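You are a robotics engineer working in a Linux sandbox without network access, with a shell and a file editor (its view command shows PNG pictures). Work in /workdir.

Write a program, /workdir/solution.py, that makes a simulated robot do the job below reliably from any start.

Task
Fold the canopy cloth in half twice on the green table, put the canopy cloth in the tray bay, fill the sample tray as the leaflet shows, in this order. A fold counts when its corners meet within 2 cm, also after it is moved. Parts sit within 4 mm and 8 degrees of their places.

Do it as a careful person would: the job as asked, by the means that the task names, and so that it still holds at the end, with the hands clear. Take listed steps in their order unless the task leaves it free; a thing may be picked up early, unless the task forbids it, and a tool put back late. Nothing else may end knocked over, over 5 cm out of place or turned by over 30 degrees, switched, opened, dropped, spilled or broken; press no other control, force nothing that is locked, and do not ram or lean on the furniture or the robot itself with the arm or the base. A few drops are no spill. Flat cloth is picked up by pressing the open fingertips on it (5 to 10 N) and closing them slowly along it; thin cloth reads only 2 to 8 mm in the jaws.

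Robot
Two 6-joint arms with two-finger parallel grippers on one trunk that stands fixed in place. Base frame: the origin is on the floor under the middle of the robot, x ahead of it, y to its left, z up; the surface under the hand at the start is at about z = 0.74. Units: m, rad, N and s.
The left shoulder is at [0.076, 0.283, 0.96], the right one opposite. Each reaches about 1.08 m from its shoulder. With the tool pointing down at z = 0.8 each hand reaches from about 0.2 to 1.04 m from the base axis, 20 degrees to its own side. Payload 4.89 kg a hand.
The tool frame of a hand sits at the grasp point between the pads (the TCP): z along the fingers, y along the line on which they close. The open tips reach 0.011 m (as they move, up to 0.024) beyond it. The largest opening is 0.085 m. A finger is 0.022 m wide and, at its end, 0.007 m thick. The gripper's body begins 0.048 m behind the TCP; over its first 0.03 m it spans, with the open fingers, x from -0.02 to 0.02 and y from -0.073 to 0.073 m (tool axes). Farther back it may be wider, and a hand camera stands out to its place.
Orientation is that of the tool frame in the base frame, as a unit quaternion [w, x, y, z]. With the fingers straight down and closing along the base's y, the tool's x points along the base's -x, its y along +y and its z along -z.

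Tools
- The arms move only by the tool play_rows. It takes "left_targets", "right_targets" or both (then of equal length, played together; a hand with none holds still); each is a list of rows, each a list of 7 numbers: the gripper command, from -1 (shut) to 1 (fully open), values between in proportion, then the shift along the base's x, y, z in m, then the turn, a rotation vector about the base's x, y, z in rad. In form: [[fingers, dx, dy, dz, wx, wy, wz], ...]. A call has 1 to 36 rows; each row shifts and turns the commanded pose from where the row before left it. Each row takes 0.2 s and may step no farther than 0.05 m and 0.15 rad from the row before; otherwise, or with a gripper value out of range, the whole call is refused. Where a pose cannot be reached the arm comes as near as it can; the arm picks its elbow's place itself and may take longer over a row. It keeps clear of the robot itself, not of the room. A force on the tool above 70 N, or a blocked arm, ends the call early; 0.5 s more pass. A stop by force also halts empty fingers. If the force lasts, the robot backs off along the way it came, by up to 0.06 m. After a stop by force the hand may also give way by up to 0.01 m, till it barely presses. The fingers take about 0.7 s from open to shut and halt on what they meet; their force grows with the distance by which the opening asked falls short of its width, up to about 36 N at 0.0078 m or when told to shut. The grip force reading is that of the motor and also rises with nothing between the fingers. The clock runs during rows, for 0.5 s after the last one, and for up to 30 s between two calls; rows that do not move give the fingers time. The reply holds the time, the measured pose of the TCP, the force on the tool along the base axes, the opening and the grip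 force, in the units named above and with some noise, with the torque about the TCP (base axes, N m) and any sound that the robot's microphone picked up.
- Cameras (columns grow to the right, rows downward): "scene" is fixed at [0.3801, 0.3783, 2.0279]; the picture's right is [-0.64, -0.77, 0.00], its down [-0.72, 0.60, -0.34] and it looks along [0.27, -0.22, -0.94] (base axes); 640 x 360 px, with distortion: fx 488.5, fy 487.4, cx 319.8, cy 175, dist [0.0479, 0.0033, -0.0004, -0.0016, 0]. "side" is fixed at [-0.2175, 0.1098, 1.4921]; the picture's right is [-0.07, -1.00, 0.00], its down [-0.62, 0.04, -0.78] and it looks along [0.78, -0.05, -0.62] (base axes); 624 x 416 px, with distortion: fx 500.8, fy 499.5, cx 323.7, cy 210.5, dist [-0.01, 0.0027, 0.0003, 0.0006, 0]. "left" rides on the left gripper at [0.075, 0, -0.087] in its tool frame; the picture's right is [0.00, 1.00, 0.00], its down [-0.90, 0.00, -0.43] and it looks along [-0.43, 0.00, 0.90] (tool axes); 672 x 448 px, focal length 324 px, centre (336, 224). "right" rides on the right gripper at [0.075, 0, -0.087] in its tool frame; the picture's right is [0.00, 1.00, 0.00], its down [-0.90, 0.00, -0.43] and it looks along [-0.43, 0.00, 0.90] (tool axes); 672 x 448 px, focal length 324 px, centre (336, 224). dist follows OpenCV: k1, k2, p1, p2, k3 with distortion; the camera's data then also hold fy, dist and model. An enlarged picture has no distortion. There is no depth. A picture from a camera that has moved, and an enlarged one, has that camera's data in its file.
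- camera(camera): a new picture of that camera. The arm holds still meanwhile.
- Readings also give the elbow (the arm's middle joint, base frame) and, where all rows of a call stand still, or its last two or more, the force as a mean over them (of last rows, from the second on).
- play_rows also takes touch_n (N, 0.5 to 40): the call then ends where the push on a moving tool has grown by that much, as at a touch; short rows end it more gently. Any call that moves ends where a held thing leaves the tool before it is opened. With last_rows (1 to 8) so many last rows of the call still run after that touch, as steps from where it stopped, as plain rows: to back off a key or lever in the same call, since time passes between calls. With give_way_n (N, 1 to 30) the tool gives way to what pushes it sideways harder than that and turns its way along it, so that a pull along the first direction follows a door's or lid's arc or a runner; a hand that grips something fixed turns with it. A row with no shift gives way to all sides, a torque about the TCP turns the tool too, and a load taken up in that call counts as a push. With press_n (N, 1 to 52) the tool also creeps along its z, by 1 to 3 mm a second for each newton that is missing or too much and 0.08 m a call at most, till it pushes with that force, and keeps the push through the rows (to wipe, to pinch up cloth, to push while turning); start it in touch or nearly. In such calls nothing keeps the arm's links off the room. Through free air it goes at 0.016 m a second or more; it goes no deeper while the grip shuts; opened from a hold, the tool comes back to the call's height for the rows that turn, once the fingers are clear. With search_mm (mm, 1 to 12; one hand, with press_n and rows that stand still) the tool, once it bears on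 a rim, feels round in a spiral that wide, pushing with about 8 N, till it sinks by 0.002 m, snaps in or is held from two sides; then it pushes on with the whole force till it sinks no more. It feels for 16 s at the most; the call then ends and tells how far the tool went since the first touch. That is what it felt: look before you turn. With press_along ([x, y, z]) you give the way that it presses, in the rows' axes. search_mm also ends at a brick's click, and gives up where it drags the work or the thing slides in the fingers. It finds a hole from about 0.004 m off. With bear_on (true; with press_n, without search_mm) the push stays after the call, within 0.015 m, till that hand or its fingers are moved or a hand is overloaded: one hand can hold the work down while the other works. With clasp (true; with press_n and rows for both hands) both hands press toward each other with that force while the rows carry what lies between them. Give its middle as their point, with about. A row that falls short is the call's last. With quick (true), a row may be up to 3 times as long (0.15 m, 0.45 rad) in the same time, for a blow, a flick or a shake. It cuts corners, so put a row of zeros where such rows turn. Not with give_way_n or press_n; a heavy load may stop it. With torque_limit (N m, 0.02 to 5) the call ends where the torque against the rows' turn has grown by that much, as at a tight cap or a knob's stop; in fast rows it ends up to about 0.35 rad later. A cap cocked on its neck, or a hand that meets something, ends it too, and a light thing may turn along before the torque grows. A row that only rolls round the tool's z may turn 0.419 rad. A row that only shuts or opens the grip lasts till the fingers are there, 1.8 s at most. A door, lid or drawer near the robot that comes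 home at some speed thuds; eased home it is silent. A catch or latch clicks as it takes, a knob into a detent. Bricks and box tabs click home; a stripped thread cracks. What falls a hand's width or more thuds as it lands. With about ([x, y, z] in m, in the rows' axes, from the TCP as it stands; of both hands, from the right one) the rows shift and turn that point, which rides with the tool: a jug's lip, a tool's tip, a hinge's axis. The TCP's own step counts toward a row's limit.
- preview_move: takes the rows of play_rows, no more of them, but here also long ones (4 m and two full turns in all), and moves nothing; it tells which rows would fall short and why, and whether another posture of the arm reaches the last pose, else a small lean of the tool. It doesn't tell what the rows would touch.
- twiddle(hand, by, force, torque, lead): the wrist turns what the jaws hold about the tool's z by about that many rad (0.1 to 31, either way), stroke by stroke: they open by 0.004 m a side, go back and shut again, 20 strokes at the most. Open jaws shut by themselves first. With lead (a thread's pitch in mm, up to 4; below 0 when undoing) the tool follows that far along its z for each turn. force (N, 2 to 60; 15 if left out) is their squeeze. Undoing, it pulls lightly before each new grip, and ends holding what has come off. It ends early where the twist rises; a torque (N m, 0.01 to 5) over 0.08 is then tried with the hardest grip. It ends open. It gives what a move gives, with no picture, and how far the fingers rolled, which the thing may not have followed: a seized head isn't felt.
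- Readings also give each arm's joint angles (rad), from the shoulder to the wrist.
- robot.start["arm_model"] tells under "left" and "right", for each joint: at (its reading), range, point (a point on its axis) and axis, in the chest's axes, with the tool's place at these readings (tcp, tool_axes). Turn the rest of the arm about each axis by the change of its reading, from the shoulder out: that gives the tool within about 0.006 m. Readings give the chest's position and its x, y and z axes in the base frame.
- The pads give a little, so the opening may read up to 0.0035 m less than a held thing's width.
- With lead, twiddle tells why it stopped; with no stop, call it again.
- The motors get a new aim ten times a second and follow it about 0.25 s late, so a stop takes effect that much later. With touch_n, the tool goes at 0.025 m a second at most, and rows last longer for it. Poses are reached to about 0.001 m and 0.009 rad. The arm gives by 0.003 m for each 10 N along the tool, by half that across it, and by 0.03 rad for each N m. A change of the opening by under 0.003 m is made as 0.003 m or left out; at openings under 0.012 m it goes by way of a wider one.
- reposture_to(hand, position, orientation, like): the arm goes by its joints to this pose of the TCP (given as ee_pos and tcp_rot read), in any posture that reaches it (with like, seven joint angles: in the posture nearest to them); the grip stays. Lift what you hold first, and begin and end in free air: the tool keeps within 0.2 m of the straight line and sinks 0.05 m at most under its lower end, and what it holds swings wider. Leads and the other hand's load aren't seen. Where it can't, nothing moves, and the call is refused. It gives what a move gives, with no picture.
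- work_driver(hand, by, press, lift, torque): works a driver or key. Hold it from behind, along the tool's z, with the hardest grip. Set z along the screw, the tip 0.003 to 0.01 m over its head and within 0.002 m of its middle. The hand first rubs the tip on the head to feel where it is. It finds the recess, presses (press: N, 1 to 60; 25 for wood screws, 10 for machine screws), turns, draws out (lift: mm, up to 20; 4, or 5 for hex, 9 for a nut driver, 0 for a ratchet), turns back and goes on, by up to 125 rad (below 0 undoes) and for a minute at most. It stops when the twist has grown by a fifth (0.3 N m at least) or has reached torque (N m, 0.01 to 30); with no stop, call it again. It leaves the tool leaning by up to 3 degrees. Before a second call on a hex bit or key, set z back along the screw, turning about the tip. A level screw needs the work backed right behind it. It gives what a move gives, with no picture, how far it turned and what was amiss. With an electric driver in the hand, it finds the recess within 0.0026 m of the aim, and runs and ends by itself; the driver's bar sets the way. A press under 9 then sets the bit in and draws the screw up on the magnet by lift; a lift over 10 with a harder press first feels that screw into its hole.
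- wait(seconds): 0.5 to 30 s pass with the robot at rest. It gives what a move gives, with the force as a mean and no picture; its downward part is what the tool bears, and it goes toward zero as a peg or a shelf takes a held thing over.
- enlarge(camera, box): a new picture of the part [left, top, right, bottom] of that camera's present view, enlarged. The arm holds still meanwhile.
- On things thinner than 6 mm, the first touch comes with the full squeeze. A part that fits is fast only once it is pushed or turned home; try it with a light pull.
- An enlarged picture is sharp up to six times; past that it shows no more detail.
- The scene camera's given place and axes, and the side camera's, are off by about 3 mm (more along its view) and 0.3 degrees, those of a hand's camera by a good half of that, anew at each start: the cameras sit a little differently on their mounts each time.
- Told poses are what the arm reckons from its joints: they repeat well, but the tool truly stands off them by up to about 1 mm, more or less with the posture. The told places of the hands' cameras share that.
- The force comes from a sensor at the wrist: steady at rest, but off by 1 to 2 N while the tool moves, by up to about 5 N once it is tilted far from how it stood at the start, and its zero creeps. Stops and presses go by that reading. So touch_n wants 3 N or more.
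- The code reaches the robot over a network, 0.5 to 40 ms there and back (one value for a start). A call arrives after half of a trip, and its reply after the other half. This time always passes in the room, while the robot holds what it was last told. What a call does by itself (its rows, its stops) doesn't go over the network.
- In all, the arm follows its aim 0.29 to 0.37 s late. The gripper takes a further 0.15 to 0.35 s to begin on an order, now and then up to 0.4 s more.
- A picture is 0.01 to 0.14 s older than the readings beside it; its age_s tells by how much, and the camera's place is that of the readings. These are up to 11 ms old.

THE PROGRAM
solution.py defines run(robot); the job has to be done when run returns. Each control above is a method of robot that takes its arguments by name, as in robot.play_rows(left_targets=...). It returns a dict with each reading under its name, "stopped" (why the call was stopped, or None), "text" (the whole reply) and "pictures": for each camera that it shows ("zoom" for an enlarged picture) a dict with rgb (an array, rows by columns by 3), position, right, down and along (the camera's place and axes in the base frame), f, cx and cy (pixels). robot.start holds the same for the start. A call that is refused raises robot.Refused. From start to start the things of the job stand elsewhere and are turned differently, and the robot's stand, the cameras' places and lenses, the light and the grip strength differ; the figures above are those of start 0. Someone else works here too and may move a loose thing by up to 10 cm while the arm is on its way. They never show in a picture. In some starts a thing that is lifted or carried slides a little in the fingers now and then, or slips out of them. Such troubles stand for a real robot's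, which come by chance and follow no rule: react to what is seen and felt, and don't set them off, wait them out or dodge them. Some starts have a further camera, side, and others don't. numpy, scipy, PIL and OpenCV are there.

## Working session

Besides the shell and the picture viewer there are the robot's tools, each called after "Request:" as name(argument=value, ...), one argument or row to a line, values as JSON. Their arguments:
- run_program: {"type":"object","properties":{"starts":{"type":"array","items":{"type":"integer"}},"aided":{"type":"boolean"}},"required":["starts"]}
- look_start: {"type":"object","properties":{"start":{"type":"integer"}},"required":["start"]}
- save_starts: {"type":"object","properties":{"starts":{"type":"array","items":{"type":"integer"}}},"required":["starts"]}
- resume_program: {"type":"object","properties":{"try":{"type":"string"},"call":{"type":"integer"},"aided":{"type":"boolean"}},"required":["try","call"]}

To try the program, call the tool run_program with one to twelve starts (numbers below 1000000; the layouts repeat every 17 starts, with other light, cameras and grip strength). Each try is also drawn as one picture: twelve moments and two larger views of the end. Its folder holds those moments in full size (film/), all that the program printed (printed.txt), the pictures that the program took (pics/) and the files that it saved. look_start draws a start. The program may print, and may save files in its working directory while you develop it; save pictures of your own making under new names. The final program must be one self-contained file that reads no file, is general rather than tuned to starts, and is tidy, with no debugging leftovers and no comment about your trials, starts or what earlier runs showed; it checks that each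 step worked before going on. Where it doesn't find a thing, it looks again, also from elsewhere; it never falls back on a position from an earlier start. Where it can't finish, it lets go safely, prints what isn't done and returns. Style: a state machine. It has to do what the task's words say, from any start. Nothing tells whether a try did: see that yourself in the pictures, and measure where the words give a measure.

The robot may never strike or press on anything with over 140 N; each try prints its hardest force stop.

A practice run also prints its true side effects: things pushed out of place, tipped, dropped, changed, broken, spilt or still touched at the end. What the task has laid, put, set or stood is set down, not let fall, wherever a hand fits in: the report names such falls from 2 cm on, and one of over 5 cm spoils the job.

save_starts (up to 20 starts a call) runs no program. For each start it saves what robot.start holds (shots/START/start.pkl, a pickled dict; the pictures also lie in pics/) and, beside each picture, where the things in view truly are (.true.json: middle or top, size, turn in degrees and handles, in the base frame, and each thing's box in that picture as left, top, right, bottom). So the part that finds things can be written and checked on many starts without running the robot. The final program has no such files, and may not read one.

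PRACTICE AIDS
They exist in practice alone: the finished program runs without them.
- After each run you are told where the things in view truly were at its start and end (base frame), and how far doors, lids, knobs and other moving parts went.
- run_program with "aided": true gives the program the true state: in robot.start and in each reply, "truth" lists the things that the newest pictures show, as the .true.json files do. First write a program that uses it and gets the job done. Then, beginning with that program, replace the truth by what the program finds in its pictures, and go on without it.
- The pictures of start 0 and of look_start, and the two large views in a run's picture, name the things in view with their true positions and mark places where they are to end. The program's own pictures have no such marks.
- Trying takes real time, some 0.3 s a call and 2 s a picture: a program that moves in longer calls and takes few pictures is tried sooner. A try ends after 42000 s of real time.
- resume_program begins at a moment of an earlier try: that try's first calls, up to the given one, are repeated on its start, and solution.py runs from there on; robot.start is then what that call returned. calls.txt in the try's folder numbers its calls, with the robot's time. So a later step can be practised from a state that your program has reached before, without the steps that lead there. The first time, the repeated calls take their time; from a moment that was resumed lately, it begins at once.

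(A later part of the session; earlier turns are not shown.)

```bash
cd /workdir; cat src/g_job.py; cat src/dbg.py
```

```text
# ---------------------------------------------------------------- the job

class Job:
    """The state machine: each state does one step, checks it and returns the next state."""

    OVERVIEW = (121, 0, 551, 287)

    def __init__(self, robot):
        self.rig = Rig(robot)
        self.tray = Tray()
        self.spreader = Spreader(self.rig, self.tray)
        self.smoother = Smoother(self.rig, self.tray)
        self.folder = Folder(self.rig, self.tray)
        self.scooper = Scooper(self.rig, self.tray)
        self.filler = Filler(self.rig, self.tray)
        self.part, self.move = self.filler.parts[0], None
        self.sheet = self.way = self.at_edge = None
        self.turn = 0.0
        self.cloth_place = np.array([-0.06, -0.13])
        self.remedies = ((self.smoother.ease_out, 0.0065), (self.smoother.stretch_out, 0.0085),
                         (self.smoother.brush_out, 0.0095), (self.smoother.pat_out, 0.0065))
        self.due, self.treated, self.skews = [], collections.Counter(), []
        self.free_corners = []
        self.folded = self.in_bay = False
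        self.tray_seen = True
        self.tries = collections.Counter()
        self.resume = self.reason = None

    def run(self):
        state = self.find_work_place
        while state:
            try:
                state = state()
            except Exception as error:
                self.reason = f"the step {state.__name__} failed ({error})"
                state = self.recover if self.resume and not self.spent("recover", 6) else None
        self.report()

    def spent(self, step, most):
        """Counts a try at this step; True once there have been too many."""
        self.tries[step] += 1
        return self.tries[step] > most

    def give_up(self, reason):
        self.reason = reason
        return self.finish

    # -- the work place

    def find_work_place(self):
        rig = self.rig
        views = [View(rig.robot.start["pictures"]["scene"], rig.frame)]
        frame = find_table(views)
        if frame is None:
            rig.move({hand: [rig.pose(hand).moved(0.15 * UP)] for hand in HANDS})
            frame = find_table([rig.view(camera) for camera in rig.robot.start["pictures"]])
        if frame is None:
            self.reason = "the green table was not found"
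            return None
        rig.frame = frame
        rig.blocks["table"] = Block((0, 0), TABLE, 0.0)
        rig.blocks["parts"] = Block((0.475, 0.0), (0.26, 0.66), 0.08)
        rig.move({hand: [rig.pose(hand).moved(max(0.32 - rig.pose(hand).p[2], 0) * UP)] for hand in HANDS})
        return self.find_tray

    def find_tray(self):
        rig, self.resume = self.rig, self.find_tray
        for target in ((0.1, -0.08), (0.25, -0.12), (-0.1, -0.1)):
            rig.make_way("left", rig.facing("left", at(target, 0), 0.62, np.pi / 2), JAW_MAX)
            error = table_error(rig.view("left"))
            if error:
                rig.frame = Frame(rig.frame.to_base(error.origin), rig.frame.yaw + error.yaw)
            view = rig.view("left")
            leaflet = Leaflet.search(view)
            if leaflet and self.tray.search(view):
                rig.blocks["leaflet"] = leaflet
                return self.calibrate
        return self.give_up("the sample tray and its leaflet were not found")

    def calibrate(self):
        """Finds how each hand's camera sits on its mount, from pictures of the sockets from several sides."""
        rig = self.rig
        for hand in HANDS:
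            target, views = self.tray.place([0.0, -0.085], PLATE), []
            for turn, distance in ((-1.2, 0.42), (-1.2, 0.24), (0.0, 0.24), (1.2, 0.24)):
                rig.make_way(hand, rig.facing(hand, target, distance, rig.bearing(hand, target) + turn), JAW_MAX)
                views.append(rig.view(hand))
            rig.mounts[hand] = self.tray.calibrate(views)
        rig.blocks["tray"] = self.tray.block()
        return self.inspect_flat

    def track_tray(self, view):
        """Brings the tray's place up to date; False if the view does not show it."""
        found = self.tray.follow(view, (0.008, 0.004, 0.002)) or self.tray.search(view)
        self.rig.blocks["tray"] = self.tray.block()
        return found

    def see_tray(self, hand):
        """Looks at the tray, from farther off if need be; False if it is not found."""
        rig = self.rig
        for distance in (0.35, 0.6):
            rig.make_way(hand, rig.facing(hand, self.tray.place([0.0, -0.06]), distance), JAW_MAX)
            if self.track_tray(rig.view(hand)):
                return True
        return False

    # -- the cloth

    def see_cloth(self, distance=0.6, hand="left"):
        """Looks at the cloth from over it, from elsewhere if need be; False if it is not found."""
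        rig = self.rig
        places = [self.cloth_place, (-0.05, -0.15), (0.2, -0.1), (-0.3, -0.1)]
        for _ in range(6):
            if not places:
                break
            place = places.pop(0)
            rig.make_way(hand, rig.facing(hand, at(place, 0), distance, np.pi / 2), JAW_MAX)
            view = rig.view(hand, self.OVERVIEW)
            if distance >= 0.6 and view.shows(self.tray.place([0.0, -0.085])):
                self.track_tray(view)
            self.sheet = Sheet(view, place, 0.28, self.tray)
            if self.sheet.found:
                self.cloth_place = self.sheet.middle
                if self.sheet.whole or norm(self.sheet.middle - place) < 0.01 and distance >= 0.6:
                    return True
                places.insert(0, self.sheet.middle)
            distance = 0.6
        return self.sheet.found

    def inspect_flat(self):
        self.resume, self.folded = self.inspect_flat, False
        if not self.see_cloth():
            return self.give_up("the cloth was not found")
        sheet = self.sheet
        if not sheet.open or self.spreader.slid:
            return self.spread
        flaws = sheet.flaws()
        if flaws.max() > 0.04 and not self.spreader.stalled:
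            return self.spread
        if not self.folder.in_place(sheet):
            return self.centre
        self.due = [(step, k) for step, (_, least) in enumerate(self.remedies)
                    for k, flaw in enumerate(flaws) if step >= self.treated[k] and flaw > least]
        if self.due:
            return self.smooth
        if flaws.max() > 0.0095 + 0.001 * self.tries["turn over"]:
            return self.turn_over
        if not sheet.measures(SIDE, SIDE, 0.02):
            return self.spread
        return self.square_up if abs(self.skew()) > 0.005 and len(self.skews) < 3 else self.choose_fold

    def skew(self):
        """The skew that the cloth will have once it is lifted, when part of what was pulled out of it springs back."""
        return self.sheet.skew() + np.clip(0.35 * sum(self.skews[:1]), -0.008, 0.008)

    def laid_anew(self):
        self.treated, self.skews = collections.Counter(), []

    def spread(self):
        place = None if self.spent("spread", 80) else self.spreader.advance(self.sheet)
        if place is None:
            return self.give_up("the cloth could not be spread out")
        self.laid_anew()
        self.cloth_place = place
        return self.inspect_flat

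    def centre(self):
        self.treated["slides"] += 1
        if self.treated["slides"] > 5 or not self.folder.centre(self.sheet):
            return self.spread
        self.cloth_place = self.rig.tip("left")[:2]
        return self.inspect_flat

    def smooth(self):
        step, corner = self.due[0]
        self.remedies[step][0](self.sheet, corner)
        self.treated[corner] = step + 1
        return self.inspect_flat

    def square_up(self):
        self.skews.append(self.skew())
        self.smoother.square_up(self.sheet, self.skews[-1])
        return self.inspect_flat

    def turn_over(self):
        """Brings what is tucked under to the top: the longer part is folded under, and its corners are spread next."""
        if self.spent("turn over", 12):
            return self.give_up("the cloth could not be laid flat")
        if not self.folder.fold(self.sheet, Folder.NEAR_UNDER, 0.64) or not self.see_cloth():
            return self.inspect_flat
        self.spreader.unfold(self.sheet)
        return self.spread

    def choose_fold(self):
        """The corner that ends on top of the packet has nothing to hold it down, so it must lie flat by itself."""
        for corner, *plan in ((3, Folder.FAR_UNDER, [0, 1], np.pi / 2), (1, Folder.NEAR_UNDER, [2, 3], -np.pi / 2)):
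            if self.folder.corner_height(self.sheet, corner) < 0.0045 + 0.001 * self.tries["turn over"]:
                self.way, self.free_corners, self.turn = plan
                return self.fold_once
        return self.turn_over

    def fold_once(self):
        if self.spent("fold", 14):
            return self.give_up("the cloth could not be folded")
        self.laid_anew()
        if not self.folder.fold(self.sheet, self.way):
            return self.inspect_flat
        self.spreader.forget()
        self.cloth_place = np.array([self.folder.right_edge() - 0.14, -0.235])
        return self.inspect_strip

    def inspect_strip(self):
        if not self.see_cloth(0.45) or not self.sheet.measures(SIDE, SIDE / 2, 0.018):
            return self.inspect_flat
        if not self.corners_meet(0.01):
            return self.undo_fold
        self.scooper.choose_place(self.scooper.fold_place(), self.sheet.sides()[[0, 2]].mean())
        self.at_edge = self.fold_again
        return self.bring_to_edge

    def corners_meet(self, slack):
        return max(self.sheet.bluntness(k) for k in self.free_corners) < slack + 0.0015 * self.tries["undo"]

    def undo_fold(self):
        self.tries["undo"] += 1
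        self.spreader.peel_next(self.sheet.corners()[self.free_corners])
        self.folded = False
        return self.spread

    def bring_to_edge(self):
        if self.spent("edge", 30) or not self.scooper.swing(self.sheet, self.turn):
            return self.give_up("the cloth could not be brought to the table's edge")
        self.cloth_place = self.scooper.goal()
        return self.inspect_edge

    def inspect_edge(self):
        if not self.see_cloth(0.2 + 1.07 * self.scooper.depth):
            return self.inspect_flat
        if norm(self.sheet.middle - self.scooper.goal()) < 0.04:
            self.turn = 0.0
        return self.at_edge if self.scooper.in_place(self.sheet) else self.bring_to_edge

    def fold_again(self):
        if self.spent("fold", 14):
            return self.give_up("the cloth could not be folded a second time")
        if not self.scooper.fold(self.sheet):
            return self.inspect_edge
        self.cloth_place = np.array([self.scooper.x, -0.26])
        return self.inspect_packet

    def inspect_packet(self):
        if not self.see_cloth(0.35):
            return self.inspect_flat
        if self.sheet.measures(SIDE / 2, SIDE, 0.025):
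            return self.inspect_edge
        return self.pat_packet if self.sheet.measures(SIDE / 2, SIDE / 2, 0.025) else self.inspect_flat

    def pat_packet(self):
        self.smoother.pat_packet(self.sheet)
        self.free_corners = [2]
        if not self.see_cloth(0.35):
            return self.inspect_flat
        self.folded = self.sheet.measures(SIDE / 2, SIDE / 2, 0.015) and self.corners_meet(0.007)
        if not self.folded:
            return self.undo_fold
        self.scooper.choose_place(min(self.scooper.right_edge() - 0.08, 0.0), self.sheet.sides()[[1, 3]].mean())
        self.turn, self.at_edge = np.pi, self.stow
        return self.bring_to_edge

    def stow(self):
        if self.spent("stow", 6):
            return self.give_up("the cloth could not be put in the bay")
        if not self.see_tray(self.scooper.carrier()):
            return self.give_up("the sample tray was not found again")
        if not self.scooper.stow(self.sheet):
            return self.inspect_edge
        self.cloth_place, self.free_corners = self.tray.place(BAY)[:2], [0]
        return self.inspect_bay

    def inspect_bay(self):
        hand = self.scooper.carrier()
        self.see_tray(hand)
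        if not self.see_cloth(0.35, hand) or not self.sheet.measures(SIDE / 2, SIDE / 2, 0.03):
            return self.inspect_flat
        if self.sheet.bluntness(0) > 0.005 and not self.treated["pats"]:
            return self.pat_in_bay
        corners = self.tray.frame.from_base([at(xy, 0) for xy in self.sheet.corners()])
        self.folded = self.sheet.measures(SIDE / 2, SIDE / 2, 0.017) and self.corners_meet(0.01)
        self.in_bay = self.folded and inside(corners, BAY_SIZE + 0.02, BAY).all()
        return self.survey if self.in_bay else self.undo_fold

    def pat_in_bay(self):
        self.treated["pats"] += 1
        self.smoother.pat_in_bay(self.scooper.carrier(), self.sheet)
        return self.inspect_bay

    # -- the parts

    def survey(self):
        """Finds the loose parts; after the first time it looks over the tray and the rest of the table too."""
        rig, filler, again = self.rig, self.filler, self.spent("survey", 1)
        self.resume = self.lose_track
        rig.make_way("right", rig.pose("right"))
        views = filler.survey([(0.45, 0.14), (0.45, -0.08), (0.45, -0.29)])
        if again:
            views += filler.survey([(0.2, -0.25), (0.2, -0.05), (-0.03, -0.17)])
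            any(filler.see_tray(view, afresh=True) for view in views[3:])
        find_parts(filler.parts, views, self.tray, [rig.blocks["leaflet"]])
        filler.note_places()
        return self.next_part

    def next_part(self):
        part = self.part = next((part for part in self.filler.parts if not part.seated), None)
        if part is None:
            return self.finish
        if self.spent(part.name, 10):
            return self.give_up(f"the {part.name} and the parts after it are not in the tray")
        if part.foot is None:
            return self.survey
        return self.examine_part if part.doubtful else self.sight_part

    def lose_track(self):
        self.part.doubtful = True
        return self.survey

    def sight_part(self):
        filler, part = self.filler, self.part
        self.move = filler.planner.move(part)
        for _ in range(2):
            seen_from = self.move
            if seen_from is None or not filler.sight(part, seen_from.start):
                return self.lose_track
            if filler.crowded(part) and not self.spent(f"crowded {part.name}", 1):
                return self.survey
            self.move = filler.planner.move(part)
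            if self.move and abs(wrap(self.move.start.yaw - seen_from.start.yaw)) < 0.3:
                break
        return self.pick_part

    def examine_part(self):
        filler, part, spot = self.filler, self.part, self.part.middle()
        if not filler.examine(part):
            part.not_at.append(spot)
            return self.lose_track
        part.doubtful = False
        if filler.is_home(part):
            return self.count_part
        self.move = filler.planner.move(part)
        return self.pick_part

    def pick_part(self):
        if self.move is None:
            return self.lose_track
        if self.filler.pick(self.part, self.move.start):
            return self.carry_part
        return self.release_part

    def carry_part(self):
        if self.filler.carry(self.part, self.move):
            return self.seat_part if self.move.seats else self.set_part_down
        if self.filler.holds(self.move.end) and not self.spent(f"stopped {self.part.name}", 2):
            return self.carry_part
        return self.release_part

    def release_part(self):
        self.filler.release(self.move.start)
        return self.lose_track

    def set_part_down(self):
        self.part.doubtful = not self.part.upright()
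        self.filler.lower(self.move)
        self.filler.let_go(self.move.end)
        self.part.take_pose(self.move.goal)
        return self.next_part if self.tray_seen else self.survey

    def seat_part(self):
        filler, part, move, before = self.filler, self.part, self.move, self.tray.frame
        part.foot = move.goal.foot + self.rig.pose("right").p - move.end.on(move.goal).p
        self.tray_seen = filler.see_tray(self.rig.view("right")) or self.spent(f"tray for {part.name}", 1)
        end = move.end._replace(yaw=move.end.yaw + wrap(self.tray.frame.yaw - before.yaw))
        self.move = move._replace(end=end, goal=filler.planner.home(part))
        if self.tray_seen and filler.insert(self.move):
            filler.let_go(end)
            return self.check_seat
        aside = filler.holds(end) and filler.planner.aside(part, self.move)
        self.move = aside or self.move
        return self.carry_part if aside else self.release_part

    def check_seat(self):
        filler, part = self.filler, self.part
        part.take_pose(self.move.goal)
        shown = filler.sight(part, self.move.end)
        filler.see_tray(filler.wide)
        if shown and filler.is_home(part):
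            return self.count_part
        part.doubtful = True
        return self.next_part

    def count_part(self):
        self.part.seated = True
        self.tray.open.discard(self.part.socket)
        self.filler.note_places()
        return self.next_part

    # -- the end

    def free_hands(self):
        """Sets down what a hand may still hold, and draws both hands up."""
        rig = self.rig
        for hand in HANDS:
            if rig.width(hand) > rig.jaws[hand] + (0.004 if rig.jaws[hand] else 0.0006):
                rig.go(hand, rig.pose(hand).moved(-(rig.tip(hand)[2] + 0.005) * UP), touch_n=4)
                rig.set_jaws({hand: max(rig.width(hand) + 0.009, 0.025)})
            if rig.tip(hand)[2] < 0.1:
                rig.go(hand, rig.pose(hand).moved(0.1 * UP), speed=0.08)

    def recover(self):
        """After a refused call or another fault, the job goes on from a new look."""
        self.free_hands()
        self.spreader.forget()
        return self.resume if self.tries["recover"] < 5 else self.finish

    def finish(self):
        self.resume = self.finish
        self.free_hands()
        self.rig.move({hand: [self.rig.rest(hand)] for hand in HANDS})

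    def report(self):
        steps = [("fold the cloth in half twice", self.folded), ("put the cloth in the tray bay", self.in_bay)]
        steps += [(f"set the {part.name} in its socket", part.seated) for part in self.filler.parts]
        undone = [step for step, done in steps if not done]
        print(f"Stopped, as {self.reason}. Not done: {'; '.join(undone)}." if undone else "All steps are done.")


def run(robot):
    Job(robot).run()

import pickle, os, traceback
np.set_printoptions(precision=3, suppress=True, linewidth=200)
def start_no():
    try: return int(os.getcwd().split('start')[-1].split('_')[0].split('/')[0])
    except ValueError: return 0
PlainRig = Rig
class Rig(PlainRig):
    def __init__(s, robot):
        PlainRig.__init__(s, robot); s.T = {}; s.n = 0; s.log = []; s.notes = open('notes.txt', 'w')
        for t in robot.start.get('truth') or []: s.T[t['name']] = t
        for h in HANDS: s.jaws[h] = s.width(h)
    def note(s, *a):
        print(s.n, round(s.last['time']), *a, file=s.notes, flush=True)
    def view(s, camera, box=None):
        v = PlainRig.view(s, camera, box)
        d = dict(v.__dict__); d['rgb'] = cv2.imencode('.png', v.rgb)[1]; d['free'] = cv2.imencode('.png', v.free)[1]
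        T = {k: {a: (s.frame.from_base(b) if a in ('centre', 'top', 'own_corners') else b) for a, b in t.items()} for k, t in s.T.items()}
        pickle.dump((d, T, s.frame.yaw, {h: (s.pose(h).p, s.pose(h).yaw, s.pose(h).lean, s.width(h)) for h in HANDS}), open('view_%03d_%s.pkl' % (s.n, camera), 'wb'))
        return v
    def call(s, c, **k):
        r = PlainRig.call(s, c, **k); s.n += 1
        for t in r.get('truth') or []: s.T[t['name']] = t
        if c == 'play_rows':
            s.note(' '.join('%s %s F%s w%.1f' % (h[0], (s.tip(h) * 1000).round(), s.force(h).round(), s.width(h) * 1000) for h in HANDS if h + '_targets' in k), [x for x in k if 'targets' not in x])
            for l in r['text'].split('\n'):
                if not l.startswith(('time', 'left_', 'right_', 'chest', 'left joints', 'right joints')) and 'as much as was asked' not in l: s.note('  !', l[:200])
        return r
    def corners(s):
        return s.frame.from_base(s.T['canopy cloth']['own_corners']) if 'canopy cloth' in s.T else None
    def cloth(s):
        if 'canopy cloth' not in s.T: return ''
        c = s.T['canopy cloth']; C = s.corners(); D = np.sort(np.linalg.norm(C[:, None] - C, axis=-1)[np.triu_indices(4, 1)])
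        return '%s top%d pairs%s' % ((C * 1000).round().astype(int).tolist(), (c['top_z'] - .74) * 1000, (D[[0, 1, 5]] * 1000).round().astype(int).tolist())
    def snap(s, sh, tag):
        s.note('SNAP', tag, s.cloth(), *(('area%.2f' % (sh.area / SIDE ** 2), 'sides', (sh.sides() * 1000).round(), 'flaws', (sh.flaws() * 1000).round() if sh.area > .84 * SIDE ** 2 else '') if sh.found else ()))
        pickle.dump((sh.__dict__ | {'grid': sh.grid.__dict__, 'stripes': sh.stripes.astype(np.float16), 'depth': None}, s.corners()), open('snap_%03d_%s.pkl' % (s.n, tag), 'wb'))
PlainFolder = Folder
class Folder(PlainFolder):
    def _centred(s, grip, sheet, view):
        pose = grip.pose; q = PlainFolder._centred(s, grip, sheet, view); s.rig.note('CENTRE', ((q.p - pose.p) * 1000).round(1), 'lean', q.lean, s.rig.cloth()); return q
    def corner_height(s, sheet, k):
        z = PlainFolder.corner_height(s, sheet, k); C = s.rig.corners()
        t = 0 if C is None else C[np.linalg.norm(C[:, :2] - sheet.corners()[k], axis=1).argmin(), 2]
        s.rig.note('HEIGHT', k, '%.1f %.1f' % (z * 1000, t * 1000)); s.rig.log.append('h%d=%.1f(%.0f)' % (k, z * 1000, t * 1000)); return z
    def pinch(s, grips, **k):
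        ok = PlainFolder.pinch(s, grips, **k)
        for h in grips if s.rig.T else (): s.rig.view(h)
        s.rig.note('PINCHED', s.rig.cloth()); return ok
    def _lay_poses(s, hand, x, scale):
        r = PlainFolder._lay_poses(s, hand, x, scale); s.rig.note('LAY', hand, r and [p.lean for p in r[3:]]); return r
class Smoother(Smoother):
    def _sweep(s, xy, way, first, last, lean, force):
        s.rig.note('SWEEP', 'brush' if lean else 'stretch', first); super()._sweep(xy, way, first, last, lean, force)
PlainScooper = Scooper
class Scooper(PlainScooper):
    def spied(s, method, *a):
        rig = s.rig; play = rig.play; rig.note('FRONT', s.front, s.depth, s.overhang(a[0]), a[0].slant())
        def spy(rows, **k):
            ok = play(rows, **k); h = list(rows)[0]
            if rig.jaws[h] < 0.03 and len(rows) == 1 and rig.T: rig.view(h); rig.note('   ', rig.cloth())
            return ok
        rig.play = spy
        try: return method(s, *a)
        finally: del rig.play
    def stow(s, *a): return s.spied(PlainScooper.stow, *a)
    def fold(s, *a): return s.spied(PlainScooper.fold, *a)
PlainFiller = Filler
SCORE = [0]; _fitted, _examine = Part.fitted, Part.examine
def fitted(s, *a):
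    r = _fitted(s, *a); SCORE[0] = r[1]; return r
def examine(s, *a):
    SCORE[0] = _examine(s, *a); return SCORE[0]
Part.fitted, Part.examine = fitted, examine
import time
class Planner(Planner):
    def move(s, part):
        t = time.process_time(); m = super().move(part)
        s.rig.note('PLAN', part.name, '%.1fs' % (time.process_time() - t), *((np.array(m.start), np.array(m.end[:2]), 'seat' if m.seats else m.goal.foot, 'tilt%d' % np.degrees(m.goal.tilt())) if m else ('NONE',))); return m
    def way(s, part, move):
        t = time.process_time(); w = super().way(part, move)
        s.rig.note('WAY', '%.1fs' % (time.process_time() - t), len(w), (np.array([p.p for p in w[::max(1, len(w) // 7)]]) * 1000).round().astype(int).tolist()); return w
class Filler(PlainFiller):
    def truth(s, part):
        t = s.rig.T.get(part.name.replace(' ', ' sample '))
        return (s.rig.frame.from_base(t['centre']), np.radians(t['yaw']) - s.rig.frame.yaw, t['tilt']) if t else (np.zeros(3), 0, 0)
    def err(s, part):
        c, yaw, tilt = s.truth(part)
        if part.foot is None: return 'none'
        return '%s%s%s' % (((part.placed([0, 0, part.kind.height / 2]) - c) * 1000).round(1), '' if part.turn is None else ' turn%d' % np.degrees(wrap(part.turn - yaw, part.kind.period)), ' tilt%d/%d' % (np.degrees(part.tilt()), tilt) if tilt or part.tilt() else '')
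    def note_places(s):
        c = s.rig.blocks.get('cloth'); PlainFiller.note_places(s)
        if c: s.rig.blocks['cloth'] = c
    def sight(s, part, grip):
        ok = PlainFiller.sight(s, part, grip); s.rig.note('SIGHT', part.name, ok, '%.2f' % SCORE[0], s.err(part), (part.foot * 1000).round()); return ok
    def examine(s, part):
        ok = PlainFiller.examine(s, part); s.rig.note('EXAMINE', part.name, ok, '%.2f' % SCORE[0], s.err(part), (part.foot * 1000).round(), part.axes[:, 2]); return ok
    def pick(s, part, grip):
        ok = PlainFiller.pick(s, part, grip); s.rig.note('PICK', part.name, ok, 'w%.1f' % (s.rig.width('right') * 1000)); return ok
    def see_tray(s, *a, **k):
        ok = PlainFiller.see_tray(s, *a, **k); t = s.rig.T.get('sample tray', {'centre': np.zeros(3)})
        s.rig.note('TRAY', ok, (s.tray.frame.origin * 1000).round(1), round(np.degrees(s.tray.frame.yaw), 2), 'true', (s.rig.frame.from_base(t['centre']) * 1000).round(1)); return ok
    def insert(s, move):
        part = [p for p in s.parts if p.name == move.goal.name][0]
        s.rig.note('HELD', part.name, s.err(part))
        ok = PlainFiller.insert(s, move); s.rig.note('INSERT', part.name, ok, ((s.rig.pose('right').p - move.end.on(move.goal).p) * 1000).round(1)); return ok
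plain_end = strip_end
def strip_end(view, frame):
    f = plain_end(view, frame); print('END', ((f.origin - frame.origin) * 1000).round(), (f.origin * 1000).round(), round(f.yaw, 2), file=open('end.txt', 'a')); return f
def run_no():
    try: return int(os.getcwd().split('/')[-1][:3])
    except ValueError: return 0
def resumed(robot):
    J = DJob(robot); rig = J.rig
    rig.call('camera', camera='scene'); t = rig.T['green table']; yaw = np.radians(t['yaw'])
    rig.frame = Frame(t['top'], wrap(yaw + np.pi * (np.array(t['top'][:2]) @ left_of(toward(yaw)) < 0)))
    J.tray.frame = Frame([0.225, -0.118, 0], 0)
    rig.blocks.update({'table': Block((0, 0), TABLE, 0.0), 'parts': Block((0.475, 0.0), (0.26, 0.66), 0.08), 'tray': J.tray.block()})
    t = rig.T.get('leaflet'); rig.blocks['leaflet'] = Leaflet(Frame(at(rig.frame.from_base(t['centre']) - [0, 0.0965, 0], 0), np.radians(t['yaw']) - rig.frame.yaw)) if t else Leaflet(Frame([0.12, 0.095, 0], 0))
    if rig.corners() is None: rig.view('left')
    J.cloth_place = rig.corners().mean(0)[:2]
    return J
LIMIT = 2200
FORCE = {}
class DJob(Job):
    def corners_meet(s, slack):
        s.hist.append('B' + ','.join('%.1f' % (s.sheet.bluntness(k) * 1000) for k in s.free_corners)); return Job.corners_meet(s, slack) and not (s.now == FORCE.get(start_no(), os.environ.get('UNDO')) and not s.tries['undo'])
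    def track_tray(s, view):
        ok = Job.track_tray(s, view); s.rig.note('TRACK', ok, (s.tray.frame.origin * 1000).round(1), round(np.degrees(s.tray.frame.yaw), 2)); return ok
    def see_cloth(s, *a):
        ok = Job.see_cloth(s, *a); s.rig.snap(s.sheet, s.before + '-' + s.now)
        if ok: s.hist.append('%.2f' % (s.sheet.area / SIDE ** 2) + ('/' + ','.join('%d' % round(f * 1000) for f in s.sheet.flaws()) if s.sheet.area > .84 * SIDE ** 2 else ''))
        if s.now not in ('inspect_flat',) and s.rig.cloth(): s.hist.append(s.rig.cloth().split('pairs')[1].replace(' ', ''))
        return ok
    def run(s, state=None, stop=()):
        state = state or s.find_work_place; s.hist = []; s.now = ''
        try:
            while state and state.__name__ not in stop:
                s.before, s.now = s.now, state.__name__; s.rig.note('STATE', s.now, s.rig.mounts if s.before == 'calibrate' else '')
                if s.now not in ('inspect_flat', 'inspect_strip', 'inspect_edge', 'inspect_packet', 'inspect_bay', 'find_work_place', 'find_tray', 'calibrate', 'spread'): s.hist.append({'bring_to_edge': 'e ', 'smooth': s.due and 'erbo'[s.due[0][0]] + str(s.due[0][1]), 'centre': 'c ', 'square_up': 'SQ%d' % (s.skew() * 1000 if s.now == 'square_up' else 0), 'turn_over': 'FLIP', 'choose_fold': '', 'sight_part': '.', 'pick_part': 'p', 'seat_part': 'S', 'set_part_down': 'A', 'next_part': '', 'carry_part': '', 'check_seat': '', 'count_part': '|', 'examine_part': 'E', 'release_part': '!', 'lose_track': '?'}.get(s.now, ' ' + s.now + ' '))
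                state = state(); s.hist += s.rig.log; s.rig.log = []
                if state in (s.spread, s.turn_over) and s.rig.last['time'] > LIMIT: s.hist.append('TIMEOUT'); break
                if s.now == 'survey': s.rig.note('SURVEY', *[p.name + ' ' + s.filler.err(p) + ';' for p in s.filler.parts if not p.seated])
                if s.now == 'spread': s.hist.append('s' if s.spreader.slid else 'P%d' % len(s.spreader.known) if s.spreader.laid else 'miss')
        except Exception: print(traceback.format_exc()[-900:])
        print(' '.join(''.join(h if len(h) < 2 and h != 's' else ' ' + h + ' ' for h in s.hist).split())); state is None and s.report()
def run(robot):
    DJob(robot).run()
```

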